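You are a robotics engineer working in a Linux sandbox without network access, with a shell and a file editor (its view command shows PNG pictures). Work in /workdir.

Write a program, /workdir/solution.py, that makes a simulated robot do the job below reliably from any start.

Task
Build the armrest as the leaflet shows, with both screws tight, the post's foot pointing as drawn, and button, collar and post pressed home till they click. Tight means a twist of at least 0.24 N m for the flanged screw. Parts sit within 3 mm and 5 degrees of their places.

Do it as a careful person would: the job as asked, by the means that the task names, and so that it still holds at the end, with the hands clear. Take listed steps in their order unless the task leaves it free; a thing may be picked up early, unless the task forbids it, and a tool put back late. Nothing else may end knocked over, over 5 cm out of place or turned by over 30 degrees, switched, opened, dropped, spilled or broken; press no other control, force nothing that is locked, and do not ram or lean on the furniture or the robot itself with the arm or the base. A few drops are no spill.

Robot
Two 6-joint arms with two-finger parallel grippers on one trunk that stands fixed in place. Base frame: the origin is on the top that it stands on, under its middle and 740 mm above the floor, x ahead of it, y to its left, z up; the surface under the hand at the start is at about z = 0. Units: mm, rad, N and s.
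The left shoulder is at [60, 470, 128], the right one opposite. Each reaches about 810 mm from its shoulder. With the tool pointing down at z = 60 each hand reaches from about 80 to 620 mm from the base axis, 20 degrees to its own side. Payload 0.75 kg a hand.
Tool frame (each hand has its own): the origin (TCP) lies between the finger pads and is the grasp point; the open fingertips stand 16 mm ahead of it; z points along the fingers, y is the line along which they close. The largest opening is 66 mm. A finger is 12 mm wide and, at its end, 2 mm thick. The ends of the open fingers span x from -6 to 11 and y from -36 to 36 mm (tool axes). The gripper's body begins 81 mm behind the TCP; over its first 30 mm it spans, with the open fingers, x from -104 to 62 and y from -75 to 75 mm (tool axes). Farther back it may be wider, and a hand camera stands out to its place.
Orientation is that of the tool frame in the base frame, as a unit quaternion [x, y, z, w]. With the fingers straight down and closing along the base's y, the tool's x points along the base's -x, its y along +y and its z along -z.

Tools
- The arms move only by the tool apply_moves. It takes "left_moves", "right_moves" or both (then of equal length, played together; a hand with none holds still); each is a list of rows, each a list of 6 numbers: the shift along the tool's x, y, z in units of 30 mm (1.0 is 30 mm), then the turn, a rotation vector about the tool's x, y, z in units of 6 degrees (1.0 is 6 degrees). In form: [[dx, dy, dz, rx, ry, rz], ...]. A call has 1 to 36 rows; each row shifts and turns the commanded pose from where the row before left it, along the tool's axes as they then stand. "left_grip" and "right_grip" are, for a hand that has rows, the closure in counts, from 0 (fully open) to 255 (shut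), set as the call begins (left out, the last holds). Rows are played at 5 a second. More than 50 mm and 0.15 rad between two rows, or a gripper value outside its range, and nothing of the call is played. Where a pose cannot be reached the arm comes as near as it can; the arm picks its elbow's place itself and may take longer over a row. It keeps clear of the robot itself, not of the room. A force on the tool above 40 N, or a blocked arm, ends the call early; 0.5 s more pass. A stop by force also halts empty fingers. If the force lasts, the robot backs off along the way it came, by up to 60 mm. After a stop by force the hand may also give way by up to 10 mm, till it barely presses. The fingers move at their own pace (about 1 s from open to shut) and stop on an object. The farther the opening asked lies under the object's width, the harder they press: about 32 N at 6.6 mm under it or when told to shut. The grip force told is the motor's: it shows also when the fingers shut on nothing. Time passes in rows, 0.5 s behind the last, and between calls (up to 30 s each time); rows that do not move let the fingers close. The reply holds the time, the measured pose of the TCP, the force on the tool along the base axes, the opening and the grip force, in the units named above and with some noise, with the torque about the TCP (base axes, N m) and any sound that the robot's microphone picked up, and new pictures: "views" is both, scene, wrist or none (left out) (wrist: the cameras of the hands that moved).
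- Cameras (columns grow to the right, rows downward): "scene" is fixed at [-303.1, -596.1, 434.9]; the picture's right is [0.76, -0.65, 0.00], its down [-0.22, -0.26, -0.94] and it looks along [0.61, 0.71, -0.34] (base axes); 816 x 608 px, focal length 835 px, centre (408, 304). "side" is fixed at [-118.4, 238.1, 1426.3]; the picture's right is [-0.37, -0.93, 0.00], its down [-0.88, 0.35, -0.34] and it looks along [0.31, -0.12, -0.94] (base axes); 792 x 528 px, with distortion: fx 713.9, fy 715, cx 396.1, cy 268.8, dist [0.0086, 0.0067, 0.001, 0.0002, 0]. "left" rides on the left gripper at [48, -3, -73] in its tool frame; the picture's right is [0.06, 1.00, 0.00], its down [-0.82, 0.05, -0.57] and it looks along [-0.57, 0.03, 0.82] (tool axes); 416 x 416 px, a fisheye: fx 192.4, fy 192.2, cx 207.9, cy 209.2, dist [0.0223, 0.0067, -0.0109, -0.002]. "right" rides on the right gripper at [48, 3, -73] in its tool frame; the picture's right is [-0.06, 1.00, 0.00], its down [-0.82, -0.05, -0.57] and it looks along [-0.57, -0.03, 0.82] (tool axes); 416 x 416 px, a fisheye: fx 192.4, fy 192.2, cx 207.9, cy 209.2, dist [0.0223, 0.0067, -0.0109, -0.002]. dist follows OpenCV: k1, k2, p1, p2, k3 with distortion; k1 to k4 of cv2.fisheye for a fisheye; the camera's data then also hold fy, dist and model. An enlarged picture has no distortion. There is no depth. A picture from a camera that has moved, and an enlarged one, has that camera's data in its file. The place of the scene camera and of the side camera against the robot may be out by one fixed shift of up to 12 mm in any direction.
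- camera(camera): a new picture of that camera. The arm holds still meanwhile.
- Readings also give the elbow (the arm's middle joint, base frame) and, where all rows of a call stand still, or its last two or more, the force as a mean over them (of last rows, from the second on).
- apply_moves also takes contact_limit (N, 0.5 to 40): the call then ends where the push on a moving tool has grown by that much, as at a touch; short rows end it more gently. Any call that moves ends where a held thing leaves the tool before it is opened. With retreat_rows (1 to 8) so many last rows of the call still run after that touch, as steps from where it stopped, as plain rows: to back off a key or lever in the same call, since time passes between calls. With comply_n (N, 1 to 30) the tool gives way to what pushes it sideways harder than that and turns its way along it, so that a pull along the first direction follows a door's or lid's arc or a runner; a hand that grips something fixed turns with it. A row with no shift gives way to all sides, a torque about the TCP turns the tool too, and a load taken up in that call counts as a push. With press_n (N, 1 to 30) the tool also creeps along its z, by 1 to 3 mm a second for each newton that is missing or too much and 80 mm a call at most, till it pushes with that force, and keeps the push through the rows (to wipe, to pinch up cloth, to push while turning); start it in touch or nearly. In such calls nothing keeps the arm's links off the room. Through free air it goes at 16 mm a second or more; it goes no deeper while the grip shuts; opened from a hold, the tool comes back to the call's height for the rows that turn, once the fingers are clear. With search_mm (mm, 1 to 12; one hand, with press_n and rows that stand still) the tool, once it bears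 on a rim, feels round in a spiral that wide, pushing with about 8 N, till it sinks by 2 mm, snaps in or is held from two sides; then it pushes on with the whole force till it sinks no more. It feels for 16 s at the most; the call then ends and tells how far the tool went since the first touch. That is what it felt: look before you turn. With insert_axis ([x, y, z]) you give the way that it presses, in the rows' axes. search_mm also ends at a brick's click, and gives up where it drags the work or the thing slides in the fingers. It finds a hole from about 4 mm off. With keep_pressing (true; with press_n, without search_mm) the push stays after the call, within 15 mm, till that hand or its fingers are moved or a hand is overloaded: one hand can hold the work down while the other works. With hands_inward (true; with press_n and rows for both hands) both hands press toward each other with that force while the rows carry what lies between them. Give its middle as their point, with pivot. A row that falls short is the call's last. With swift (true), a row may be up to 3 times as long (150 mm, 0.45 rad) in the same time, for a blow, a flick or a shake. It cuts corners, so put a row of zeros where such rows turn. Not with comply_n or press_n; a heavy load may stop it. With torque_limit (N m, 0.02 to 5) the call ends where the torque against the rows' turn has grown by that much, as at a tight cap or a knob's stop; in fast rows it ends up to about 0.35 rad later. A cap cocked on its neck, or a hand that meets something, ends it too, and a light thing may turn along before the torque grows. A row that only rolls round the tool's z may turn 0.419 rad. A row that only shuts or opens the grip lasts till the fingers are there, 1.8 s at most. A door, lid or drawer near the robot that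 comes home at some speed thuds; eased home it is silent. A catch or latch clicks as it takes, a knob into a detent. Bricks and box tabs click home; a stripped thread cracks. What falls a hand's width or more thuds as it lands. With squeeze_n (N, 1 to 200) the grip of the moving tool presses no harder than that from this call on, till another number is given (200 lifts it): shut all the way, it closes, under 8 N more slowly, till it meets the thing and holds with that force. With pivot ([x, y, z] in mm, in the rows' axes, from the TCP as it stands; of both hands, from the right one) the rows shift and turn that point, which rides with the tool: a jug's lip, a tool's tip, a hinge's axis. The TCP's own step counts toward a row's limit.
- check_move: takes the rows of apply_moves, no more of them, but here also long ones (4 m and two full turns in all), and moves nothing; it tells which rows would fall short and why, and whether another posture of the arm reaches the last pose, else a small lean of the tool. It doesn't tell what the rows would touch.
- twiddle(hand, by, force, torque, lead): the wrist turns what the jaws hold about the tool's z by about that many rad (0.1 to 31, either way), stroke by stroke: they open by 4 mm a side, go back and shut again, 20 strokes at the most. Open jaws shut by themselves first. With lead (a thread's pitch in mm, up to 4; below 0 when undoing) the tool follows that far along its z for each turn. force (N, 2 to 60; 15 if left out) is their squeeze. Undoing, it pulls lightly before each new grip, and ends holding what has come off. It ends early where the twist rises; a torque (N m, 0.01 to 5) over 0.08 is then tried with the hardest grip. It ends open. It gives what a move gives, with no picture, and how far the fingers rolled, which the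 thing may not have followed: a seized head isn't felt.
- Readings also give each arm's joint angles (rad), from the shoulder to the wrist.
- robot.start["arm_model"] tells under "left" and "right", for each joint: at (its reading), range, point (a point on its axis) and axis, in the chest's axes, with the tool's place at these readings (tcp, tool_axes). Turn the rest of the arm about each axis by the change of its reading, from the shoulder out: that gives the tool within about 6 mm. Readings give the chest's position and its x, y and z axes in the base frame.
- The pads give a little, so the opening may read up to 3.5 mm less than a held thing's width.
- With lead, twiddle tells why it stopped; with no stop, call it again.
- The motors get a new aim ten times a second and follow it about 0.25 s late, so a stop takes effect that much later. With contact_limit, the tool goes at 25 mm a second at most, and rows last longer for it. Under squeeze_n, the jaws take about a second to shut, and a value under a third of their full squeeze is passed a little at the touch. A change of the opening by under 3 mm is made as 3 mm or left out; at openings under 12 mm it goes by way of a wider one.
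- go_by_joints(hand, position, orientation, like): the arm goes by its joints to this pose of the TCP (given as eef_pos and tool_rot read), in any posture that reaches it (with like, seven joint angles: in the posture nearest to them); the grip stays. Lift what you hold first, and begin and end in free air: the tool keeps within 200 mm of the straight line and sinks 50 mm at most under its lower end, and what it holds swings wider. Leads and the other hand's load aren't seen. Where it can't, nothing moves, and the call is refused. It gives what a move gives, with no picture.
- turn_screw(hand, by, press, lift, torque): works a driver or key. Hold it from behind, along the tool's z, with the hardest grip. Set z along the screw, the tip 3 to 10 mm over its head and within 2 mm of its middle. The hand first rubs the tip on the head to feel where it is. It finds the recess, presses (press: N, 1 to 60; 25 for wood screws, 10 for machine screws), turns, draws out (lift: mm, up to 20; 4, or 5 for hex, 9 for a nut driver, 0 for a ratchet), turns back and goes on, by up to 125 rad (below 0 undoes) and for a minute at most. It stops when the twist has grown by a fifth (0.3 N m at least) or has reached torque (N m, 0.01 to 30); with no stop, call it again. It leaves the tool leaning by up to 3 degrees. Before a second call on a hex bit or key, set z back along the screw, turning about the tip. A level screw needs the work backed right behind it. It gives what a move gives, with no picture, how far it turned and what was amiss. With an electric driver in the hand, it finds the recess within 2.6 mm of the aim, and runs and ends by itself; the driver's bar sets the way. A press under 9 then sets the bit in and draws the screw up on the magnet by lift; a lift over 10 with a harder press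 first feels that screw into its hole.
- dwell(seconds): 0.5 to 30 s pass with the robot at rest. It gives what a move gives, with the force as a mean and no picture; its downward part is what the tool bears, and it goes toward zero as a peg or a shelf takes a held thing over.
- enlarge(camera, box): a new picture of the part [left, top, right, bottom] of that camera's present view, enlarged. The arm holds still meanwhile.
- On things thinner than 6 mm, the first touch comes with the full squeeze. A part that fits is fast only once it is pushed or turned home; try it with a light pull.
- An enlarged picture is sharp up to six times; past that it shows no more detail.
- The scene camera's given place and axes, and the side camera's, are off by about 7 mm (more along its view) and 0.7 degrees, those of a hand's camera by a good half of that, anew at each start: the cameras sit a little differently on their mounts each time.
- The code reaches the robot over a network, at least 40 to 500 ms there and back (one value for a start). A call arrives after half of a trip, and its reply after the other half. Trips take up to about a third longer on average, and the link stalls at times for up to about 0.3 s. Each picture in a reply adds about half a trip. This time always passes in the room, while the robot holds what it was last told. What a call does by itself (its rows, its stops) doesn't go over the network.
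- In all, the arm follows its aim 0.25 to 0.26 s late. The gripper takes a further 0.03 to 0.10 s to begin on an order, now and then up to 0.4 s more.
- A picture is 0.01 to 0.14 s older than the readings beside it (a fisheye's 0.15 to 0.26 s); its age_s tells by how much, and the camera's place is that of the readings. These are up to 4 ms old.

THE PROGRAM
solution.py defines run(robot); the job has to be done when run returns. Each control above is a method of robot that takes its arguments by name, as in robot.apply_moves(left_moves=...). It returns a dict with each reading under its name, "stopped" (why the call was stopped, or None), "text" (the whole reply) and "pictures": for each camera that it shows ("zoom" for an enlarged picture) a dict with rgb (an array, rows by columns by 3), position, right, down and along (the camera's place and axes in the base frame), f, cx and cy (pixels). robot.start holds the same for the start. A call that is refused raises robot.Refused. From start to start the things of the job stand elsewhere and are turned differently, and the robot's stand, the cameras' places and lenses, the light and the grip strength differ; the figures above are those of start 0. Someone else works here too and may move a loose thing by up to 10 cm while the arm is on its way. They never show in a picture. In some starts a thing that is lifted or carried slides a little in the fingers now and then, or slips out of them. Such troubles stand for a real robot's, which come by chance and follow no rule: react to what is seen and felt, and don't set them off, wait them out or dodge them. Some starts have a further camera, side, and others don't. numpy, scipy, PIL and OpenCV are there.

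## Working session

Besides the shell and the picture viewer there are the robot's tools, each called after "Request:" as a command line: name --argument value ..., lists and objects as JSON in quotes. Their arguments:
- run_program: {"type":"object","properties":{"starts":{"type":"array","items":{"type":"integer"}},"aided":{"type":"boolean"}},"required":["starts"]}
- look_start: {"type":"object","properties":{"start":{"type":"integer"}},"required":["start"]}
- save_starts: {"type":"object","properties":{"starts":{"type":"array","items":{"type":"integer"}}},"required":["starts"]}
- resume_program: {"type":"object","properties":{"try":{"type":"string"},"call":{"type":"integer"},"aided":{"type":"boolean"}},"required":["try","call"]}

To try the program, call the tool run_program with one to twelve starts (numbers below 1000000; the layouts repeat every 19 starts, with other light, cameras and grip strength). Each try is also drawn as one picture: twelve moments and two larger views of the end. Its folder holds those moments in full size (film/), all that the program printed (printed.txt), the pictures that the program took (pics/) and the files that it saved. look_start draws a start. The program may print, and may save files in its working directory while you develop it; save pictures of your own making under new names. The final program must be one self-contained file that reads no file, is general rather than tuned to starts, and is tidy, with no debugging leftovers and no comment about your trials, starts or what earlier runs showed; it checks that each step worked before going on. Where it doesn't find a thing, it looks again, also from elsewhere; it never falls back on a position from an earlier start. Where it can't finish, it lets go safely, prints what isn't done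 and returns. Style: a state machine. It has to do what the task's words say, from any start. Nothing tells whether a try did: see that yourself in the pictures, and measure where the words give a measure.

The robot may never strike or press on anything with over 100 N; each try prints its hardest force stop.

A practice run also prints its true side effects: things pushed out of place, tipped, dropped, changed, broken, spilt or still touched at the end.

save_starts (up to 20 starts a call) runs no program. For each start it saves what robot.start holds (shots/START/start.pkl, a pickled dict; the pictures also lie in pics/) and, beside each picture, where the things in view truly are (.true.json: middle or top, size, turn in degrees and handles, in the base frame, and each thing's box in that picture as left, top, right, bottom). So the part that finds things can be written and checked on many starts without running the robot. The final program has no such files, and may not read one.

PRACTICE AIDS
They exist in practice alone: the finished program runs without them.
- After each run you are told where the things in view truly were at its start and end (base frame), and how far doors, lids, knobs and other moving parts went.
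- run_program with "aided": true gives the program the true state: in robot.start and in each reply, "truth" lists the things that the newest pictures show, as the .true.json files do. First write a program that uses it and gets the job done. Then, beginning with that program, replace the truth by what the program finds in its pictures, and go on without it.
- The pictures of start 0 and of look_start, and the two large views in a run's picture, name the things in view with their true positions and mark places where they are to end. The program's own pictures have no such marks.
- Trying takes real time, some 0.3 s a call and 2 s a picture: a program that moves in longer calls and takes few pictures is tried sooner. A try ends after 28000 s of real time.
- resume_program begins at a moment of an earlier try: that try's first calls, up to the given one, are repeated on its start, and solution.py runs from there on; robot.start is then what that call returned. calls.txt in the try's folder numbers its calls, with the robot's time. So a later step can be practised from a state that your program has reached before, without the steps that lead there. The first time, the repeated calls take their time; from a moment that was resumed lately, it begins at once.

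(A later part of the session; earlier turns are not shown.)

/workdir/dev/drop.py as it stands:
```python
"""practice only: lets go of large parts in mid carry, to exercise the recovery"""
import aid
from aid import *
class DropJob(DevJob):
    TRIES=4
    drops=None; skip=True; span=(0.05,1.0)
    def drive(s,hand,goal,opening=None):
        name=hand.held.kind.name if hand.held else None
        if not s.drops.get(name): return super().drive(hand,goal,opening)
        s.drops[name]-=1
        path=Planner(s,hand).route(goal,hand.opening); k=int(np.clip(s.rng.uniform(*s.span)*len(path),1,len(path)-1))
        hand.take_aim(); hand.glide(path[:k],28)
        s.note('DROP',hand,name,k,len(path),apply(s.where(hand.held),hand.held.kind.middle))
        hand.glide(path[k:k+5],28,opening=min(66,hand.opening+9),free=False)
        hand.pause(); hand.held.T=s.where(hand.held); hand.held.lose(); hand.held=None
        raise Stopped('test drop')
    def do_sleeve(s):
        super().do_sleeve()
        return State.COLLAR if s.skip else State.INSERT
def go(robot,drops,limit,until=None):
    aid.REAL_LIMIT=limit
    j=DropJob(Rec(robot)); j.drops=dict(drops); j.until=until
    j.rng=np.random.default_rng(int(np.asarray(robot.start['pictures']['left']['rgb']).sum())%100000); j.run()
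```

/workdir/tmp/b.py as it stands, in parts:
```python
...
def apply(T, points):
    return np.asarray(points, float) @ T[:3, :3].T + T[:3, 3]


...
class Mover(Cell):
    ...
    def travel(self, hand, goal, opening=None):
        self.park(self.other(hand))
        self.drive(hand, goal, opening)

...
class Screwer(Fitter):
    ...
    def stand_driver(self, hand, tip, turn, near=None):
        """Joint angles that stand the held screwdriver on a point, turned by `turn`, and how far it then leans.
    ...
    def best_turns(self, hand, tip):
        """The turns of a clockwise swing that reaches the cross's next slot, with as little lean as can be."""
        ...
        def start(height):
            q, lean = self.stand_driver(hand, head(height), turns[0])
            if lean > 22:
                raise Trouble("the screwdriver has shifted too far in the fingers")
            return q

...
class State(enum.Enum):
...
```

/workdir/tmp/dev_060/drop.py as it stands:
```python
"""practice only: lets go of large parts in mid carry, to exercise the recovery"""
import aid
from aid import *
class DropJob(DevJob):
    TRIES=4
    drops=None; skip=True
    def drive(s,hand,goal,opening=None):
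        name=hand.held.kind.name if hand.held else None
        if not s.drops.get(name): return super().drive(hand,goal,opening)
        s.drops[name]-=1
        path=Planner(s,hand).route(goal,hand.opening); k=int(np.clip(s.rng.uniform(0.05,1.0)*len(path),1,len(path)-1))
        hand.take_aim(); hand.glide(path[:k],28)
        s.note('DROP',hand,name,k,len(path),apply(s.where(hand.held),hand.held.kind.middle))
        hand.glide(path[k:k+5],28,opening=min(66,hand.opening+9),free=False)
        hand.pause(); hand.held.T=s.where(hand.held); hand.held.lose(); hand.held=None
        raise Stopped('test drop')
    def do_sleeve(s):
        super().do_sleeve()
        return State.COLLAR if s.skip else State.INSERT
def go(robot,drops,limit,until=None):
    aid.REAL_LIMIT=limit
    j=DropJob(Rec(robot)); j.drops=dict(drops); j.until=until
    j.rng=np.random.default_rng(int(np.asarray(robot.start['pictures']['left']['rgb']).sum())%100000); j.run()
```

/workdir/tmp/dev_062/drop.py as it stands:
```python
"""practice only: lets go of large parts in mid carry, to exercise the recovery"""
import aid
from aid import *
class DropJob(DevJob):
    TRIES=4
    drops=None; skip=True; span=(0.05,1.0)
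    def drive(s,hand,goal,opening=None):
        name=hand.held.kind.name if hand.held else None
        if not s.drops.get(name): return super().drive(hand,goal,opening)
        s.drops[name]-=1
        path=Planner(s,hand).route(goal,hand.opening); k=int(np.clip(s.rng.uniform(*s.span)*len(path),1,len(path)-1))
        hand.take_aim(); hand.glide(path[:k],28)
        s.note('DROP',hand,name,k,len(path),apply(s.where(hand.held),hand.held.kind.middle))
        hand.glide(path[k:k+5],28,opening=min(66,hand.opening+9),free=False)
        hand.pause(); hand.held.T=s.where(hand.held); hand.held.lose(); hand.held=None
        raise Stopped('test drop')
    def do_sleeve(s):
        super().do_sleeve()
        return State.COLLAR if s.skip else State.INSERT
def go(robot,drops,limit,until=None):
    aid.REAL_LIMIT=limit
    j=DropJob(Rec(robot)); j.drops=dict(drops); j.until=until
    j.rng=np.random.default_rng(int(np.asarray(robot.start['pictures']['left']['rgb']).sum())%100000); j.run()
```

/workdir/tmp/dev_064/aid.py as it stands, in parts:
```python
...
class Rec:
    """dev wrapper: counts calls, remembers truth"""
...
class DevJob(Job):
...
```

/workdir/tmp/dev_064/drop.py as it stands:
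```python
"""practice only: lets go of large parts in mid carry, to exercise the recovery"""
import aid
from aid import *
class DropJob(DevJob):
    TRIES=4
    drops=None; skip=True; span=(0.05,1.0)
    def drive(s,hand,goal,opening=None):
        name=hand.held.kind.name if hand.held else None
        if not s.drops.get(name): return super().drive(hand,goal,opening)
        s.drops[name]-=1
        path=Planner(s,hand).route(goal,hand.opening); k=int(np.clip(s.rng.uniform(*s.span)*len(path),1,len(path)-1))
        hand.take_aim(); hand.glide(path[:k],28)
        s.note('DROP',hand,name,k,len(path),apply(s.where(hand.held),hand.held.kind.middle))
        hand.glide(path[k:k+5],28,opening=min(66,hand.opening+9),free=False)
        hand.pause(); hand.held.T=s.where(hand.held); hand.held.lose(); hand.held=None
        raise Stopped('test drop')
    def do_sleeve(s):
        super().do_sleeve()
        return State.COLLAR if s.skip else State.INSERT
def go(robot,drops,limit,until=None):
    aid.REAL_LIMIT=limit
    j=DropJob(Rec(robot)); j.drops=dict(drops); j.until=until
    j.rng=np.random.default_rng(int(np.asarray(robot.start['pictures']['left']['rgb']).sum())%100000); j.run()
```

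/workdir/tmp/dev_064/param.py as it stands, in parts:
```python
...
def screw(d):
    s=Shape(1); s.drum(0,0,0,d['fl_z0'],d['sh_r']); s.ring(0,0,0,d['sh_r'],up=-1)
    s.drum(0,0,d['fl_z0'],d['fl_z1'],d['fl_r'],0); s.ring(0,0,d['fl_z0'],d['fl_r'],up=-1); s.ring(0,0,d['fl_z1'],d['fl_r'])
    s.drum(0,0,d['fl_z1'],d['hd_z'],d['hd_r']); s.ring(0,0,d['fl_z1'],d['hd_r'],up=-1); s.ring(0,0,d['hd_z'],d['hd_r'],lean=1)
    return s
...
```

Request:
run_program --starts '[83,84,85,86,87,88,89,90,91,92,93,94]' --aided false

```text
start 83: the program ran to its end; ended at 1206 s after 827 calls; force stops 0; side effects: none; picture: runs/064_start83/film.png
truly, at the start (base frame, mm): backing plate middle [385.0, 190.0, 24.0], turned 0.0 degrees; arm sleeve middle [459.0, 363.0, 50.0], turned -100.0 degrees; button spring middle [265.0, -142.0, 13.0], turned 66.0 degrees; flanged screw middle [430.0, -167.0, 9.0], turned -127.0 degrees; flanged screw middle [294.0, 109.0, 9.0], turned 53.0 degrees; height button middle [228.0, -52.0, 11.0], turned -90.0 degrees; guide collar middle [328.0, -210.0, 9.0], turned -95.0 degrees; arm post middle [503.0, -185.0, 22.0], turned 125.0 degrees; arm pad middle [395.0, -15.0, 31.0], turned -90.0 degrees; cross screwdriver middle [379.0, -355.0, 15.0], turned 17.0 degrees; leaflet middle [679.0, 25.0, 133.0], turned -90.0 degrees
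truly, at the end (base frame, mm): backing plate middle [395.0, -14.0, 40.0], turned -90.0 degrees; arm sleeve middle [396.0, -14.0, 92.0], turned -91.0 degrees; button spring middle [395.0, -68.0, 64.0], turned -140.0 degrees; flanged screw middle [394.0, -99.0, 47.0], turned 2.0 degrees; flanged screw middle [396.0, 71.0, 47.0], turned -109.0 degrees; height button middle [395.0, -67.0, 70.0], turned -170.0 degrees; guide collar middle [396.0, -14.0, 139.0], turned 90.0 degrees; arm post middle [432.0, -15.0, 129.0], turned -91.0 degrees; cross screwdriver middle [382.0, -356.0, 15.0], turned 17.0 degrees; insulating tape middle [685.0, 465.0, 10.0], turned -90.0 degrees
The armrest is built.

start 84: the program ran to its end; ended at 1264 s after 833 calls; force stops 0; side effects: none; picture: runs/064_start84/film.png
truly, at the start (base frame, mm): backing plate middle [385.0, 190.0, 24.0], turned 0.0 degrees; arm sleeve middle [450.0, 358.0, 50.0], turned 84.0 degrees; button spring middle [281.0, 97.0, 13.0], turned -64.0 degrees; flanged screw middle [315.0, -45.0, 9.0], turned 142.0 degrees; flanged screw middle [279.0, 260.0, 9.0], turned -27.0 degrees; height button middle [316.0, 4.0, 11.0], turned -121.0 degrees; guide collar middle [143.0, 41.0, 9.0], turned -53.0 degrees; arm post middle [270.0, -148.0, 22.0], turned 93.0 degrees; cross screwdriver middle [379.0, -345.0, 15.0], turned -36.0 degrees; marker pen middle [705.0, -455.0, 9.0], turned -105.0 degrees; leaflet middle [647.0, 126.0, 133.0], turned -86.0 degrees
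truly, at the end (base frame, mm): backing plate middle [394.0, -15.0, 40.0], turned -91.0 degrees; arm sleeve middle [394.0, -15.0, 92.0], turned -90.0 degrees; button spring middle [394.0, -68.0, 64.0], turned -45.0 degrees; flanged screw middle [394.0, -100.0, 47.0], turned 91.0 degrees; flanged screw middle [395.0, 70.0, 47.0], turned 32.0 degrees; height button middle [394.0, -68.0, 70.0], turned -162.0 degrees; guide collar middle [394.0, -15.0, 139.0], turned -91.0 degrees; arm post middle [431.0, -15.0, 129.0], turned -91.0 degrees; cross screwdriver middle [379.0, -341.0, 15.0], turned -35.0 degrees; insulating tape middle [685.0, 465.0, 10.0], turned -90.0 degrees; leaflet middle [647.0, 126.0, 133.0], turned -86.0 degrees
The armrest is built.

start 85: the program ran to its end; ended at 1128 s after 748 calls; force stops 0; side effects: none; picture: runs/064_start85/film.png
truly, at the start (base frame, mm): backing plate middle [335.0, 290.0, 24.0], turned 0.0 degrees; arm sleeve middle [336.0, 374.0, 50.0], turned 179.0 degrees; button spring middle [481.0, 67.0, 13.0], turned 84.0 degrees; flanged screw middle [454.0, 152.0, 9.0], turned -2.0 degrees; flanged screw middle [192.0, -148.0, 9.0], turned 110.0 degrees; height button middle [466.0, 1.0, 11.0], turned -86.0 degrees; guide collar middle [141.0, -27.0, 9.0], turned 25.0 degrees; arm post middle [403.0, -144.0, 22.0], turned -82.0 degrees; cross screwdriver middle [325.0, -226.0, 15.0], turned -4.0 degrees; arm pad middle [345.0, 85.0, 31.0], turned -90.0 degrees; leaflet middle [614.0, 115.0, 133.0], turned -93.0 degrees
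truly, at the end (base frame, mm): backing plate middle [344.0, 86.0, 40.0], turned -90.0 degrees; arm sleeve middle [344.0, 86.0, 92.0], turned -90.0 degrees; button spring middle [344.0, 33.0, 64.0], turned -128.0 degrees; flanged screw middle [345.0, 171.0, 47.0], turned 158.0 degrees; flanged screw middle [345.0, 1.0, 47.0], turned 87.0 degrees; height button middle [344.0, 33.0, 70.0], turned -35.0 degrees; guide collar middle [344.0, 86.0, 139.0], turned 89.0 degrees; arm post middle [381.0, 86.0, 129.0], turned -90.0 degrees; cross screwdriver middle [319.0, -233.0, 15.0], turned -6.0 degrees; arm pad middle [345.0, 86.0, 31.0], turned -90.0 degrees; leaflet middle [614.0, 115.0, 133.0], turned -93.0 degrees; insulating tape middle [635.0, 565.0, 10.0], turned -90.0 degrees; marker pen middle [655.0, -355.0, 9.0], turned -105.0 degrees
The armrest is built.

start 86: the program ran to its end; ended at 1119 s after 729 calls; force stops 0; side effects: none; picture: runs/064_start86/film.png
truly, at the start (base frame, mm): backing plate middle [385.0, 190.0, 24.0], turned 0.0 degrees; arm sleeve middle [449.0, 352.0, 50.0], turned 156.0 degrees; button spring middle [274.0, -137.0, 5.0], turned 180.0 degrees; flanged screw middle [289.0, 65.0, 9.0], turned -40.0 degrees; flanged screw middle [296.0, -73.0, 9.0], turned 71.0 degrees; height button middle [526.0, 70.0, 11.0], turned -34.0 degrees; guide collar middle [510.0, -116.0, 9.0], turned 0.0 degrees; arm post middle [198.0, -41.0, 32.0], turned -172.0 degrees; cross screwdriver middle [443.0, -296.0, 15.0], turned -9.0 degrees; arm pad middle [395.0, -15.0, 31.0], turned -90.0 degrees; leaflet middle [677.0, 17.0, 133.0], turned -89.0 degrees
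truly, at the end (base frame, mm): backing plate middle [394.0, -14.0, 40.0], turned 90.0 degrees; arm sleeve middle [394.0, -15.0, 92.0], turned -90.0 degrees; button spring middle [394.0, -68.0, 64.0], turned 120.0 degrees; flanged screw middle [395.0, 71.0, 47.0], turned -10.0 degrees; flanged screw middle [394.0, -99.0, 47.0], turned 164.0 degrees; height button middle [394.0, -68.0, 70.0], turned 17.0 degrees; guide collar middle [394.0, -15.0, 139.0], turned 90.0 degrees; arm post middle [431.0, -15.0, 129.0], turned -90.0 degrees; cross screwdriver middle [436.0, -296.0, 15.0], turned -9.0 degrees; insulating tape middle [685.0, 465.0, 10.0], turned -90.0 degrees
laying the parts within reach: no hand can take the spring as it lies
The armrest is built.

start 87: the program ran to its end; ended at 1077 s after 695 calls; force stops 0; side effects: none; picture: runs/064_start87/film.png
truly, at the start (base frame, mm): backing plate middle [385.0, 190.0, 24.0], turned 0.0 degrees; arm sleeve middle [461.0, 349.0, 50.0], turned -53.0 degrees; button spring middle [239.0, -140.0, 13.0], turned 174.0 degrees; flanged screw middle [269.0, 108.0, 9.0], turned -114.0 degrees; flanged screw middle [466.0, -77.0, 9.0], turned -71.0 degrees; height button middle [377.0, -181.0, 11.0], turned 74.0 degrees; guide collar middle [194.0, -204.0, 9.0], turned -27.0 degrees; arm post middle [573.0, -335.0, 22.0], turned -178.0 degrees; arm pad middle [395.0, -15.0, 31.0], turned -90.0 degrees; cross screwdriver middle [416.0, -344.0, 15.0], turned 6.0 degrees; leaflet middle [684.0, -8.0, 133.0], turned -84.0 degrees
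truly, at the end (base frame, mm): backing plate middle [396.0, -15.0, 40.0], turned -91.0 degrees; arm sleeve middle [395.0, -15.0, 92.0], turned -91.0 degrees; button spring middle [395.0, -68.0, 64.0], turned -60.0 degrees; flanged screw middle [396.0, 70.0, 47.0], turned -51.0 degrees; flanged screw middle [394.0, -100.0, 47.0], turned -8.0 degrees; height button middle [394.0, -68.0, 70.0], turned 73.0 degrees; guide collar middle [395.0, -15.0, 139.0], turned -91.0 degrees; arm post middle [431.0, -15.0, 129.0], turned -91.0 degrees; cross screwdriver middle [416.0, -343.0, 15.0], turned 5.0 degrees; insulating tape middle [685.0, 465.0, 10.0], turned -90.0 degrees
The armrest is built.

start 88: the program ran to its end; ended at 1281 s after 875 calls; force stops 0; side effects: none; picture: runs/064_start88/film.png
truly, at the start (base frame, mm): backing plate middle [385.0, 190.0, 24.0], turned 0.0 degrees; arm sleeve middle [278.0, 370.0, 50.0], turned 4.0 degrees; button spring middle [475.0, 32.0, 5.0], turned 90.0 degrees; flanged screw middle [286.0, 275.0, 9.0], turned -22.0 degrees; flanged screw middle [469.0, -17.0, 9.0], turned 66.0 degrees; height button middle [541.0, -282.0, 11.0], turned 25.0 degrees; guide collar middle [124.0, -84.0, 9.0], turned 155.0 degrees; arm post middle [473.0, -205.0, 22.0], turned 105.0 degrees; arm pad middle [395.0, -15.0, 31.0], turned -90.0 degrees; cross screwdriver middle [316.0, -358.0, 15.0], turned 4.0 degrees; leaflet middle [677.0, 85.0, 133.0], turned -91.0 degrees
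truly, at the end (base frame, mm): backing plate middle [394.0, -14.0, 40.0], turned -91.0 degrees; arm sleeve middle [394.0, -14.0, 92.0], turned -91.0 degrees; button spring middle [393.0, -67.0, 64.0], turned 119.0 degrees; flanged screw middle [396.0, 71.0, 47.0], turned -169.0 degrees; flanged screw middle [394.0, -99.0, 47.0], turned 105.0 degrees; height button middle [394.0, -67.0, 70.0], turned -19.0 degrees; guide collar middle [394.0, -14.0, 139.0], turned 89.0 degrees; arm post middle [431.0, -15.0, 129.0], turned -91.0 degrees; cross screwdriver middle [317.0, -356.0, 8.0], turned 6.0 degrees; insulating tape middle [685.0, 465.0, 10.0], turned -90.0 degrees
tightening the screws: the right hand was stopped: stopped in row 11 (right hand): the held thing left the tool; the commanded pose is now the measured one
putting the screwdriver back: the right hand was stopped: stopped in row 27 (right hand): the held thing left the tool; the commanded pose is now the measured one
setting the spring in: the left hand was stopped: stopped in row 4 (left hand): the held thing left the tool; the commanded pose is now the measured one
The armrest is built.

start 89: the program ran to its end; ended at 1276 s after 700 calls; force stops 0; side effects: none; picture: runs/064_start89/film.png
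truly, at the start (base frame, mm): backing plate middle [385.0, 190.0, 24.0], turned 0.0 degrees; arm sleeve middle [280.0, 327.0, 50.0], turned -25.0 degrees; button spring middle [196.0, -232.0, 13.0], turned -23.0 degrees; flanged screw middle [198.0, -82.0, 9.0], turned 35.0 degrees; flanged screw middle [526.0, 23.0, 9.0], turned 92.0 degrees; height button middle [376.0, -209.0, 11.0], turned -43.0 degrees; guide collar middle [494.0, -100.0, 9.0], turned 158.0 degrees; arm post middle [501.0, -211.0, 31.0], turned -62.0 degrees; cross screwdriver middle [284.0, -300.0, 15.0], turned 7.0 degrees; arm pad middle [395.0, -15.0, 31.0], turned -90.0 degrees; leaflet middle [679.0, 25.0, 133.0], turned -90.0 degrees
truly, at the end (base frame, mm): backing plate middle [395.0, -15.0, 40.0], turned -90.0 degrees; arm sleeve middle [395.0, -15.0, 92.0], turned -90.0 degrees; button spring middle [394.0, -68.0, 64.0], turned -105.0 degrees; flanged screw middle [395.0, -99.0, 47.0], turned 142.0 degrees; flanged screw middle [396.0, 71.0, 47.0], turned -159.0 degrees; height button middle [394.0, -68.0, 70.0], turned -44.0 degrees; guide collar middle [395.0, -15.0, 139.0], turned -90.0 degrees; arm post middle [431.0, -15.0, 129.0], turned -90.0 degrees; cross screwdriver middle [280.0, -300.0, 15.0], turned 7.0 degrees; insulating tape middle [685.0, 465.0, 10.0], turned -90.0 degrees
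The armrest is built.

start 90: the program ran to its end; ended at 1082 s after 732 calls; force stops 0; side effects: none; picture: runs/064_start90/film.png
truly, at the start (base frame, mm): backing plate middle [335.0, 240.0, 24.0], turned 0.0 degrees; arm sleeve middle [260.0, 414.0, 50.0], turned -91.0 degrees; button spring middle [180.0, 134.0, 13.0], turned 175.0 degrees; flanged screw middle [453.0, -28.0, 9.0], turned 58.0 degrees; flanged screw middle [482.0, -91.0, 9.0], turned -131.0 degrees; height button middle [144.0, 20.0, 11.0], turned 59.0 degrees; guide collar middle [469.0, 63.0, 9.0], turned 142.0 degrees; arm post middle [345.0, -182.0, 22.0], turned -10.0 degrees; arm pad middle [345.0, 35.0, 31.0], turned -90.0 degrees; cross screwdriver middle [430.0, -302.0, 15.0], turned 7.0 degrees; leaflet middle [629.0, 75.0, 133.0], turned -90.0 degrees; insulating tape middle [635.0, 515.0, 10.0], turned -90.0 degrees
truly, at the end (base frame, mm): backing plate middle [345.0, 34.0, 40.0], turned -91.0 degrees; arm sleeve middle [346.0, 35.0, 92.0], turned -91.0 degrees; button spring middle [345.0, -18.0, 64.0], turned 170.0 degrees; flanged screw middle [346.0, 120.0, 47.0], turned -85.0 degrees; flanged screw middle [344.0, -50.0, 47.0], turned 99.0 degrees; height button middle [345.0, -18.0, 70.0], turned -35.0 degrees; guide collar middle [346.0, 35.0, 139.0], turned 90.0 degrees; arm post middle [382.0, 35.0, 129.0], turned -90.0 degrees; cross screwdriver middle [425.0, -300.0, 15.0], turned 8.0 degrees; arm pad middle [345.0, 35.0, 31.0], turned -91.0 degrees; insulating tape middle [635.0, 515.0, 10.0], turned -90.0 degrees; marker pen middle [655.0, -405.0, 9.0], turned -105.0 degrees; leaflet middle [629.0, 75.0, 133.0], turned -90.0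 degrees
The armrest is built.

start 91: the program ran to its end; ended at 1189 s after 816 calls; force stops 0; side effects: none; picture: runs/064_start91/film.png
truly, at the start (base frame, mm): backing plate middle [385.0, 240.0, 24.0], turned 0.0 degrees; arm sleeve middle [335.0, 400.0, 50.0], turned -145.0 degrees; button spring middle [316.0, 97.0, 5.0], turned -92.0 degrees; flanged screw middle [171.0, -90.0, 9.0], turned -101.0 degrees; flanged screw middle [412.0, -201.0, 9.0], turned 87.0 degrees; height button middle [352.0, -135.0, 11.0], turned -161.0 degrees; guide collar middle [153.0, 61.0, 9.0], turned -69.0 degrees; arm post middle [185.0, -189.0, 22.0], turned 99.0 degrees; arm pad middle [395.0, 35.0, 31.0], turned -90.0 degrees; cross screwdriver middle [379.0, -281.0, 15.0], turned 11.0 degrees; leaflet middle [639.0, -30.0, 133.0], turned -93.0 degrees
truly, at the end (base frame, mm): backing plate middle [396.0, 36.0, 40.0], turned -90.0 degrees; arm sleeve middle [395.0, 34.0, 92.0], turned -90.0 degrees; button spring middle [395.0, -18.0, 64.0], turned 109.0 degrees; flanged screw middle [396.0, 120.0, 47.0], turned 32.0 degrees; flanged screw middle [394.0, -50.0, 47.0], turned 17.0 degrees; height button middle [395.0, -19.0, 70.0], turned -176.0 degrees; guide collar middle [395.0, 34.0, 139.0], turned -90.0 degrees; arm post middle [432.0, 34.0, 129.0], turned -91.0 degrees; cross screwdriver middle [378.0, -283.0, 15.0], turned 11.0 degrees; arm pad middle [395.0, 35.0, 31.0], turned -91.0 degrees; insulating tape middle [685.0, 515.0, 10.0], turned -90.0 degrees
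pressing the collar home: the collar is not down in its place
The armrest is built.

start 92: the program ran to its end; ended at 1247 s after 844 calls; force stops 0; side effects: none; picture: runs/064_start92/film.png
truly, at the start (base frame, mm): backing plate middle [335.0, 240.0, 24.0], turned 0.0 degrees; arm sleeve middle [345.0, 418.0, 50.0], turned -88.0 degrees; button spring middle [277.0, -190.0, 13.0], turned 46.0 degrees; flanged screw middle [159.0, -22.0, 9.0], turned 92.0 degrees; flanged screw middle [506.0, -44.0, 9.0], turned -107.0 degrees; height button middle [498.0, -88.0, 11.0], turned -179.0 degrees; guide collar middle [443.0, -101.0, 9.0], turned 82.0 degrees; arm post middle [433.0, 23.0, 29.0], turned 15.0 degrees; arm pad middle [345.0, 35.0, 31.0], turned -90.0 degrees; cross screwdriver middle [448.0, -235.0, 15.0], turned 27.0 degrees; leaflet middle [629.0, 75.0, 133.0], turned -90.0 degrees
truly, at the end (base frame, mm): backing plate middle [345.0, 34.0, 40.0], turned -90.0 degrees; arm sleeve middle [346.0, 34.0, 92.0], turned -91.0 degrees; button spring middle [345.0, -20.0, 64.0], turned -165.0 degrees; flanged screw middle [346.0, 119.0, 47.0], turned -112.0 degrees; flanged screw middle [345.0, -51.0, 47.0], turned 156.0 degrees; height button middle [345.0, -19.0, 70.0], turned -98.0 degrees; guide collar middle [346.0, 34.0, 139.0], turned 89.0 degrees; arm post middle [382.0, 34.0, 129.0], turned -90.0 degrees; cross screwdriver middle [449.0, -236.0, 15.0], turned 26.0 degrees; insulating tape middle [635.0, 515.0, 10.0], turned -90.0 degrees; arm pad middle [345.0, 34.0, 31.0], turned -90.0 degrees; marker pen middle [655.0, -405.0, 9.0], turned -105.0 degrees; leaflet middle [629.0, 75.0, 133.0], turned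 -90.0 degrees
setting the sleeve over the studs: the sleeve does not go in
The armrest is built.

start 93: the program ran to its end; ended at 1241 s after 665 calls; force stops 0; side effects: none; picture: runs/064_start93/film.png
truly, at the start (base frame, mm): backing plate middle [335.0, 240.0, 24.0], turned 0.0 degrees; arm sleeve middle [360.0, 360.0, 50.0], turned 161.0 degrees; button spring middle [226.0, -84.0, 13.0], turned -170.0 degrees; flanged screw middle [268.0, 136.0, 9.0], turned -17.0 degrees; flanged screw middle [152.0, 136.0, 9.0], turned -168.0 degrees; height button middle [513.0, -217.0, 11.0], turned -42.0 degrees; guide collar middle [153.0, -214.0, 9.0], turned 99.0 degrees; arm post middle [480.0, -63.0, 29.0], turned 12.0 degrees; arm pad middle [345.0, 35.0, 31.0], turned -90.0 degrees; cross screwdriver middle [456.0, -301.0, 15.0], turned 12.0 degrees; leaflet middle [619.0, 101.0, 133.0], turned -87.0 degrees
truly, at the end (base frame, mm): backing plate middle [345.0, 35.0, 40.0], turned -90.0 degrees; arm sleeve middle [345.0, 35.0, 92.0], turned -90.0 degrees; button spring middle [345.0, -18.0, 64.0], turned 30.0 degrees; flanged screw middle [345.0, -49.0, 47.0], turned 49.0 degrees; flanged screw middle [345.0, 121.0, 47.0], turned -102.0 degrees; height button middle [344.0, -18.0, 70.0], turned 63.0 degrees; guide collar middle [345.0, 35.0, 139.0], turned 90.0 degrees; arm post middle [381.0, 35.0, 129.0], turned -90.0 degrees; cross screwdriver middle [460.0, -308.0, 15.0], turned 9.0 degrees; insulating tape middle [635.0, 515.0, 10.0], turned -90.0 degrees; arm pad middle [345.0, 36.0, 31.0], turned -90.0 degrees; marker pen middle [655.0, -405.0, 9.0], turned -105.0 degrees; leaflet middle [620.0, 102.0, 133.0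], turned -87.0 degrees
The armrest is built.

start 94: the program ran to its end; ended at 1277 s after 924 calls; force stops 1, the hardest at 40 N; side effects: none; picture: runs/064_start94/film.png
truly, at the start (base frame, mm): backing plate middle [385.0, 190.0, 24.0], turned 0.0 degrees; arm sleeve middle [267.0, 312.0, 50.0], turned 139.0 degrees; button spring middle [426.0, -206.0, 13.0], turned 52.0 degrees; flanged screw middle [316.0, -246.0, 9.0], turned -73.0 degrees; flanged screw middle [484.0, 107.0, 9.0], turned 68.0 degrees; height button middle [248.0, -135.0, 11.0], turned 157.0 degrees; guide collar middle [121.0, -143.0, 9.0], turned -117.0 degrees; arm post middle [510.0, -82.0, 28.0], turned 6.0 degrees; arm pad middle [395.0, -15.0, 31.0], turned -90.0 degrees; cross screwdriver middle [445.0, -321.0, 15.0], turned 23.0 degrees; leaflet middle [679.0, 25.0, 133.0], turned -90.0 degrees
truly, at the end (base frame, mm): backing plate middle [394.0, -14.0, 40.0], turned -90.0 degrees; arm sleeve middle [394.0, -15.0, 92.0], turned -90.0 degrees; button spring middle [394.0, -67.0, 64.0], turned 133.0 degrees; flanged screw middle [395.0, -99.0, 47.0], turned -175.0 degrees; flanged screw middle [394.0, 71.0, 47.0], turned 120.0 degrees; height button middle [394.0, -68.0, 70.0], turned 173.0 degrees; guide collar middle [394.0, -15.0, 139.0], turned 90.0 degrees; arm post middle [431.0, -15.0, 129.0], turned -91.0 degrees; cross screwdriver middle [445.0, -319.0, 15.0], turned 22.0 degrees; insulating tape middle [685.0, 465.0, 10.0], turned -90.0 degrees
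pressing the collar home: the collar does not go in
pressing the post home: the right hand was stopped: stopped in row 5 (right hand): the force on the tool passed its limit at 40 N (the readings are from after the stop); the commanded pose is now the measured one
The armrest is built.
```

View /workdir/runs/064_start88/film.png

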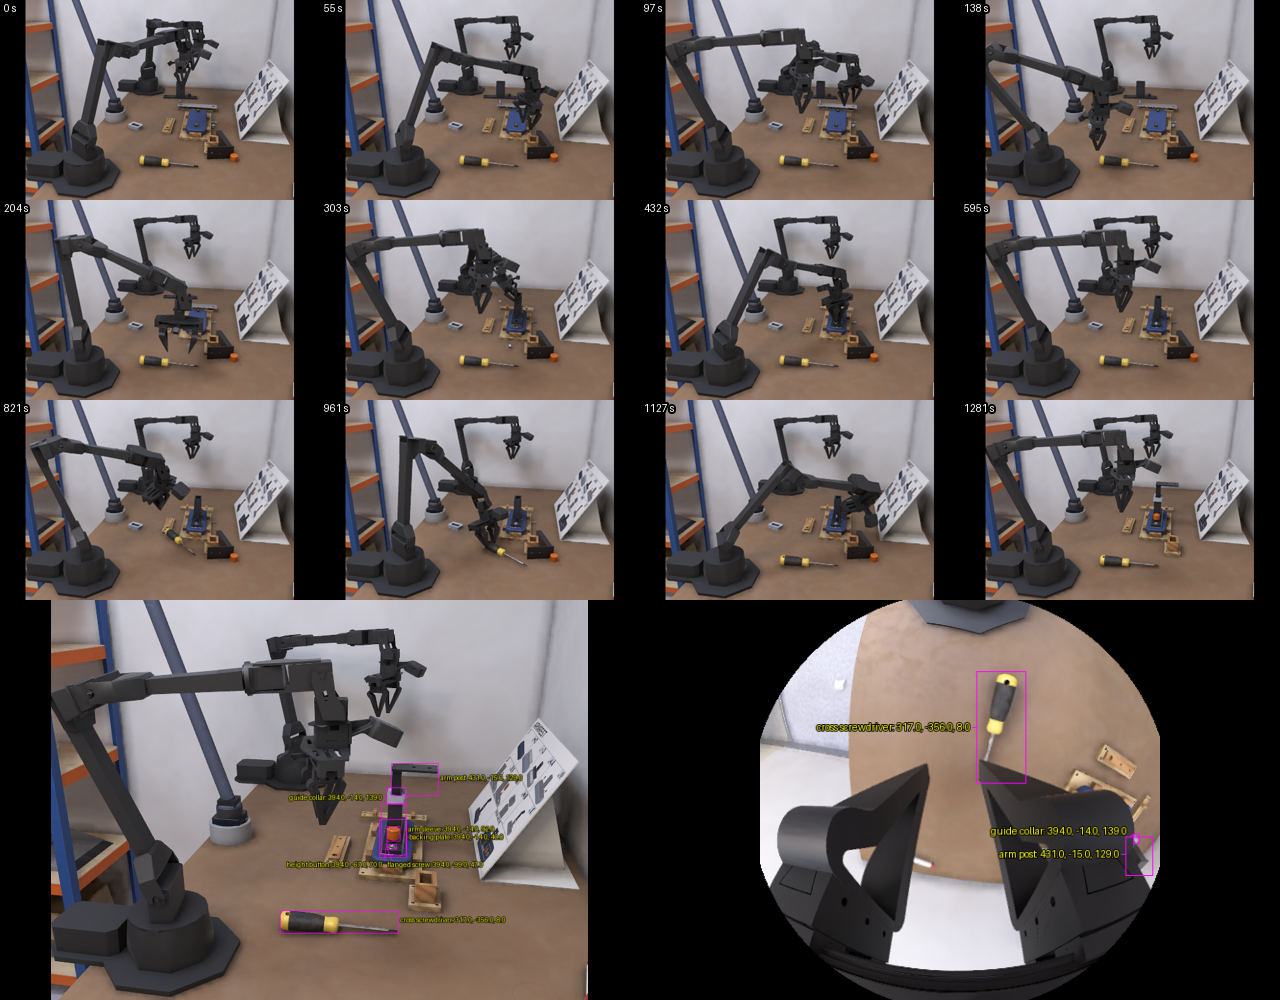

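```bash
cd /workdir; cp solution.py tmp/good_064.py; cat dev/m_screw.py; ls runs/064_start88; head -c 1500 runs/064_start88/calls.txt
```

```text
from m_work import *


# ---------------------------------------------------------------------------
# The screws: run down with the fingers, tightened with the screwdriver
# ---------------------------------------------------------------------------
class Screwer(Fitter):
    NOSE = vec(0, 0, TIP[2])        # where the axis of the wrist's roll passes between the fingertips
    STROKE = 0.85                   # how far the wrist rolls to either side; the tower allows no more
    SPAN = 15.5                     # the opening at which both fingertips rest on a screw's flange
    TIGHT = 0.28                    # N m beyond the joints' friction, to be read twice or well passed once

    def __init__(self, robot):
        super().__init__(robot)
        self.squeeze = 26           # with this grip the handle slips before the thread is harmed
        self.tight = []
        self.idle = [0.2]           # torque readings while the screwdriver turned freely

    def run_down(self, screw):
        """Turns a screw by its head, stroke by stroke, till it sinks no more."""
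        side = np.sign(apply(inv(self.pad.T), screw.middle)[1])
        hand = self.hands[int(side < 0)]
        axes = self.pad.T[:3, :3] @ about(EZ, -90 * side) @ DOWN

        def grasp():
            return pose(apply(screw.T, (0, 0, 13)) + TIP[2] * EZ, axes)

        above = Planner(self, hand).joints(shifted(grasp(), 22 * EZ))
        if above is None:
            raise Trouble("the screw is out of reach")
        self.travel(hand, above, 32)
        self.look(hand, (screw.middle, 120), (screw.middle, 22))
        self.refit(hand, screw, 2.0)
        heights = []
        for _ in range(8):
            hand.move(hand.over(grasp(), self.NOSE, 5), 6, opening=self.SPAN)
            hand.settle(grasp(), self.NOSE, 0.5, (0.8, 0.8, 3), height=4, within=2)
            hand.lower(apply(grasp(), self.NOSE)[2] - 1, self.NOSE, 4)
            sound = self.strokes(hand, heights)
            if heights:
                screw.T[2, 3] = np.clip(heights[-1], self.SEATED, self.LOOSE)
            hand.pause(opening=32)
            hand.move(shifted(grasp(), 22 * EZ), 6, free=False)
            hand.take_aim()
            hand.pause()
            hand.picture(screw.middle, 22)
            if not self.refit(hand, screw, 2.0) and not sound and screw.T[2, 3] > self.LOOSE - 2:
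                screw.fixed = False
                raise Trouble("the screw has tipped out of its stud")
            if self.bottomed(heights):
                break

    def bottomed(self, heights):
        """Whether a screw's heights, as the fingertips felt them on its flange, show that turning gains no more."""
        def gain(strokes):
            return heights[-strokes - 1] - heights[-1] if len(heights) > strokes else math.inf

        return gain(10) < 0.6 or (gain(3) < 0.3 and heights[-1] < self.SEATED + 0.9)

    def strokes(self, hand, heights):
        """A few strokes with the fingertips resting on the flange, lifting them for the way back.

        Tells whether the fingers had the screw's head each time."""
        first, last = hand.aim[5] - self.STROKE, hand.aim[5] + self.STROKE
        centre, roll = apply(hand.T, self.NOSE), np.eye(6)[5]
        try:
            for count in range(9):
                up, down = hand.aim.copy(), hand.aim.copy()
                up[1] = hand.aim_for(hand.sunk(-4, TIP), -1)[1]
                down[1], down[5] = hand.aim_for(hand.sunk(10, TIP), 1)[1], first
                hand.send([hand.aim, up, up + (first - up[5]) * roll, down, down], opening=self.SPAN, free=False)
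                height = apply(hand.T, self.NOSE)[2] - 13
                if np.linalg.norm((apply(hand.T, self.NOSE) - centre)[:2]) > 2.2:
                    return count > 0
                hand.send([down, down + (last - first) * roll], opening=0, free=False)
                self.note("stroke", hand, height, apply(hand.T, self.NOSE) - centre, hand.force, hand.torque[2], hand.opening)
                if not 7 < hand.opening < 11.5:
                    return False
                heights.append(height)
                if self.bottomed(heights):
                    break
        except Stopped:
            hand.pause(opening=self.SPAN)
            return False
        return True

    def stand_driver(self, hand, tip, turn, near=None):
        """Joint angles that stand the held screwdriver on a point, turned by `turn`, and how far it then leans.

        The wrist lies on its side, so that its pitch joint does most of the turning."""
        chain, middle = hand.chain, heading(tip - hand.chain.shoulder)
        low, high = (chain.limits + np.outer((0.015, 0.1, 0, 0.1, 0.1, 0.1), (1, -1))).T
        low[2] = chain.crank + 0.2 + max(0, -hand.calibration.x[2])
        front = hand.hold[2, :3] * (1, 1, 0)

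        def errors(q):
            driver = hand.calibration.forward(q) @ hand.hold
            twist = heading(turn_onto(driver[:3, 2], EZ) @ driver[:3, :3] @ front)
            return np.r_[(driver[:3, 3] - tip) / 0.1, driver[:2, 2] / 0.035, wrapped(math.radians(twist - middle - turn)) / 0.005,
                         (q[3] - math.pi / 2) / (0.01 + 0.2 * math.tanh(1.5 * q[4] ** 2))]

        near = vec(math.radians(middle), 0.4, 1.4, math.pi / 2, turn / 45, math.pi / 2) if near is None else near
        q = optimize.least_squares(errors, np.clip(near, low + 1e-4, high - 1e-4), bounds=(low, high), ftol=1e-4, max_nfev=40).x
        driver = hand.calibration.forward(q) @ hand.hold
        return q, angle(driver[:3, 2], EZ) + 10 * np.linalg.norm(driver[:3, 3] - tip)

    def swing(self, hand, tip, turns):
        """Joint angles and leans of the screwdriver along these turns."""
        found = [(None, 0)]
        for turn in turns:
            found.append(self.stand_driver(hand, tip, turn, found[-1][0]))
        return zip(*found[1:])

    def righting(self, hand, tip, turns):
        """Joint angles of a swing that also pushes the screwdriver a little back to how it was taken."""
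        grasp, plain = hand.source.grasp, np.array(next(self.swing(hand, tip, turns)))
        pinch, astray = apply(hand.hold, grasp.point), rotvec(turn_onto(hand.hold[:3, 2], grasp.tool[2, :3]))[1]
        hand.hold = pose(pinch, rot(np.clip(0.5 * astray, -0.04, 0.04) * EY)) @ pose(-pinch) @ hand.hold
        shares = np.clip(np.arange(len(turns))[:, None] / 8 - 0.75, 0, 1)
        return plain + shares * (np.array(next(self.swing(hand, tip, turns))) - plain)

    def best_turns(self, hand, tip):
        """The turns of a clockwise swing that reaches the cross's next slot, with as little lean as can be."""
        turns, room = np.arange(85, -66, -5), Planner(self, hand).room
        leans = [lean + 99 * (room.clearance(np.r_[placed_balls(hand.calibration.forward(q), hand_balls(34)), arm_balls(hand, q)]) < 2)
                 for q, lean in zip(*self.swing(hand, tip, turns))]
        options = [(max(leans[first:first + count]) + 0.03 * abs(turns[first] - 55) + extra, first, count)
                   for count, extra in ((22, 0), (21, 4)) for first in range(len(turns) - count + 1)]
        cost, first, count = min(options)
        self.note("turns", hand, turns[first], turns[first + count - 1], cost)
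        if cost > 25:
            raise Trouble("the screwdriver cannot be turned on this screw")
        return turns[first:first + count]

    def tighten(self, hand, screw):
        """Turns a screw with the held screwdriver, swing by swing, till it meets the full twist."""
        def head(height):
            return apply(screw.T, (0, 0, 16 + height))

        def start(height):
            q, lean = self.stand_driver(hand, head(height), turns[0])
            if lean > 22:
                raise Trouble("the screwdriver has shifted too far in the fingers")
            return q

        turns, twists = self.best_turns(hand, head(0)), []
        self.travel(hand, start(25))
        hand.pause(opening=0, squeeze_n=self.squeeze)
        self.look(hand, (head(40), 120), (head(14), 30))
        hand.felt = True
        self.sight_tip(hand, screw)
        for _ in range(9):
            hand.glide([hand.sunk(-9, hand.hold[:3, 3], start(0))], 8)
            hand.pause()
            hand.picture(head(4), 22)
            self.sight_tip(hand, screw)
            hand.settle(hand.calibration.forward(start(0)), hand.hold[:3, 3], 0.8, 2.5, height=6, within=2.5)
            hand.lower(head(-8)[2], hand.hold[:3, 3])
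            self.feel_depth(hand, head(-1.5)[2], 6)
            way_back = self.turn(hand, self.righting(hand, head(-1.5), turns), twists)
            if self.reached(twists):
                self.tight.append(screw)
            hand.relax()
            hand.rise(head(4)[2], hand.hold[:3, 3])
            hand.glide([hand.sunk(-11, hand.hold[:3, 3], q) for q in way_back], 26)
            if screw in self.tight:
                hand.glide([start(25)], 8, opening=0, squeeze_n=200)
                return
            screw.T[2, 3] = max(self.SEATED, screw.T[2, 3] - 0.25)
        raise Trouble("the screw does not get tight")

    def reached(self, twists):
        return max(twists) > self.TIGHT + 0.08 or sum(twist > self.TIGHT for twist in twists) > 1

    def sight_tip(self, hand, screw):
        if not self.still_holds(hand):
            raise Trouble("the screwdriver slipped out of the fingers")
        if hand.opening < hand.source.grasp.width - 6.5:
            self.squeeze += 4
            raise Trouble("the screwdriver has rolled to the fingertips")
        self.refit(hand, screw)
        if not self.measure_hold(hand):
            raise Trouble("the screwdriver's tip is not to be seen")
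        if angle(hand.hold[:3, 2], hand.source.grasp.tool[2, :3]) > 11:
            raise Trouble("the screwdriver has swung in the fingers")

    def turn(self, hand, path, twists):
        """One swing with the bit pressed into the recess, till the full twist is met or the handle rolls in the fingers.

        Adds what it reads to `twists`, and returns the way back."""
        point, ways, press, opening = hand.hold[:3, 3], [np.zeros(6)], 10.0, hand.opening
        for a, b in zip(path, path[1:]):
            ways.append(np.clip(ways[-1] + 5 * (b - a) / hand.band(b)[1], -1, 1))
        for rows in np.array_split(np.arange(len(path)), 10):
            hand.send([hand.bearing(path[k], ways[k], point, press) for k in rows], free=False)
            self.note("turn", hand, rows[-1], apply(hand.T, point), hand.force, hand.torque, hand.opening)
            twists.append(hand.torque[2] - max(np.median(self.idle), 0.1))
            self.idle += [hand.torque[2]] * int(hand.torque[2] < 0.33)
            if self.reached(twists) or hand.opening < opening - 3.5:
                return path[rows[-1]::-1]
            press = np.clip(press + 0.5 * (10 - hand.force[2]), 2, 18)
        return path[::-1]
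calls.txt
film
film.png
pics
printed.txt
solution.py
1 1.7 s apply_moves
2 1.7 s enlarge
3 2.8 s apply_moves
4 2.9 s camera
5 3.0 s enlarge
6 4.0 s apply_moves
7 4.1 s enlarge
8 5.1 s apply_moves
9 5.1 s camera
10 5.3 s enlarge
11 6.6 s go_by_joints
12 8.5 s apply_moves
13 9.4 s go_by_joints
14 12.6 s apply_moves
15 13.3 s apply_moves
16 13.4 s camera
17 13.5 s enlarge
18 16.3 s apply_moves
19 17.1 s apply_moves
20 17.2 s camera
21 17.3 s enlarge
22 20.9 s apply_moves
23 23.7 s apply_moves
24 24.5 s apply_moves
25 24.6 s camera
26 24.7 s enlarge
27 27.3 s apply_moves
28 28.1 s apply_moves
29 28.1 s camera
30 28.2 s enlarge
31 46.0 s apply_moves
32 49.5 s apply_moves
33 50.2 s apply_moves
34 50.3 s camera
35 50.4 s enlarge
36 54.9 s apply_moves
37 55.6 s apply_moves
38 55.7 s camera
39 55.8 s enlarge
40 60.3 s apply_moves
41 63.2 s apply_moves
42 64.0 s apply_moves
43 64.0 s camera
44 64.2 s enlarge
45 69.2 s apply_moves
46 72.9 s apply_moves
47 73.7 s apply_moves
48 73.8 s camera
49 73.9 s enlarge
50 78.5 s apply_moves
51 79.3 s apply_moves
52 79.4 s camera
53 79.5 s enlarge
54 86.5 s apply_moves
55 90.5 s apply_moves
56 91.4 s apply_moves
57 91.4 s camera
58 91.5 s enlarge
59 96.0 s apply_moves
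60 96.8 s apply_moves
61 96.9 s camera
62 97.0 s enlarge
63 103.3 s apply_moves
64 106.3 s apply_moves
65 107.1 s apply_moves
66 107.2 s camera
67 107.3 s enlarge
68 111.4 s apply_moves
69 112.2 s apply_moves
70 112.2 s camera
71 112.3 s enlarge
72 117.3 s apply_moves
73 118.2 s apply_moves
74 118.2 s camera
75 118.4 s enlarge
76 122.7 
```

```bash
cd /workdir; ls runs/064_start88/film; grep -n "" runs/064_start88/calls.txt | awk '$2>790 && $2<840' | cut -d: -f2 | tr '\n' ';' | cut -c1-1500; echo; grep -l "left the tool" runs/0[3-6]*/printed.txt runs/0[3-6]*/log.txt 2>/dev/null | wc -l; for f in runs/0[3-5]*/printed.txt runs/064*/printed.txt; do grep "left the tool" $f | cut -d: -f1 | head -1; done | sort | uniq -c; cat tools_montage.py | head -20
```

```text
00_0s.png
01_55s.png
02_97s.png
03_138s.png
04_204s.png
05_303s.png
06_432s.png
07_595s.png
08_821s.png
09_961s.png
10_1127s.png
11_1281s.png
491 793.3 s apply_moves;492 795.4 s apply_moves;493 797.5 s apply_moves;494 802.5 s apply_moves;495 803.3 s apply_moves;496 803.4 s enlarge;497 806.6 s apply_moves;498 808.9 s apply_moves;499 809.7 s apply_moves;500 809.8 s camera;501 810.1 s enlarge;502 812.3 s apply_moves;503 813.9 s apply_moves;504 815.0 s apply_moves;505 815.8 s apply_moves;506 817.6 s apply_moves;507 821.4 s apply_moves;508 822.1 s apply_moves;509 822.9 s apply_moves;510 823.9 s apply_moves;511 824.8 s go_by_joints;512 828.0 s apply_moves;513 828.8 s apply_moves;514 828.9 s camera;515 829.0 s enlarge;516 832.2 s apply_moves;517 833.0 s apply_moves;518 833.1 s camera;519 833.2 s enlarge;

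57
      9 laying the plate over the studs
      3 pressing the post home
      2 setting the sleeve over the studs
      6 tightening the screws
import sys
from PIL import Image, ImageDraw
def montage(files, out, cols, scale=1.0, labels=None):
    ims=[Image.open(f).convert('RGB') for f in files]
    ims=[i.resize((int(i.width*scale),int(i.height*scale)),Image.LANCZOS) for i in ims]
    w=max(i.width for i in ims); h=max(i.height for i in ims)
    rows=(len(ims)+cols-1)//cols
    M=Image.new('RGB',(w*cols,h*rows))
    d=ImageDraw.Draw(M)
    for k,i in enumerate(ims):
        M.paste(i,((k%cols)*w,(k//cols)*h))
        d.text(((k%cols)*w+3,(k//cols)*h+3),labels[k] if labels else files[k][-28:],fill=(255,255,0))
    M.save(out)
if __name__=='__main__':
    montage(sys.argv[4:],sys.argv[1],int(sys.argv[2]),float(sys.argv[3]))
```

```bash
cd /workdir; cat >> dev/drop.py <<'EOF'
class DropJob2(DropJob):
    skip=False
    def drive(s,hand,goal,opening=None):
        if hand.held is s.driver and s.rng.uniform()<0.4: return DevJob.drive(s,hand,goal,opening)
        return super().drive(hand,goal,opening)
    def do_run_down(s):
        return State.TIGHTEN if all(screw.fixed for screw in s.screws) else State.INSERT
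    def tighten(s,hand,screw):
        turns=s.best_turns(hand,apply(screw.T,(0,0,16)))
        s.travel(hand,s.stand_driver(hand,apply(screw.T,(0,0,41)),turns[0])[0]); s.tight.append(screw)
def go2(robot,drops,limit,until=None):
    aid.REAL_LIMIT=limit
    j=DropJob2(Rec(robot)); j.drops=dict(drops); j.until=until
    j.rng=np.random.default_rng(int(np.asarray(robot.start['pictures']['left']['rgb']).sum())%100000); j.run()
EOF
cat > solution.py <<'EOF'
import sys; sys.path.insert(0,'/workdir/dev')
from drop import *
def run(robot): go2(robot,dict(screw=1,screwdriver=2,spring=1,button=1,collar=1),1400,until='POST')
EOF
python -c "import solution"
```

```text
(no output)
```

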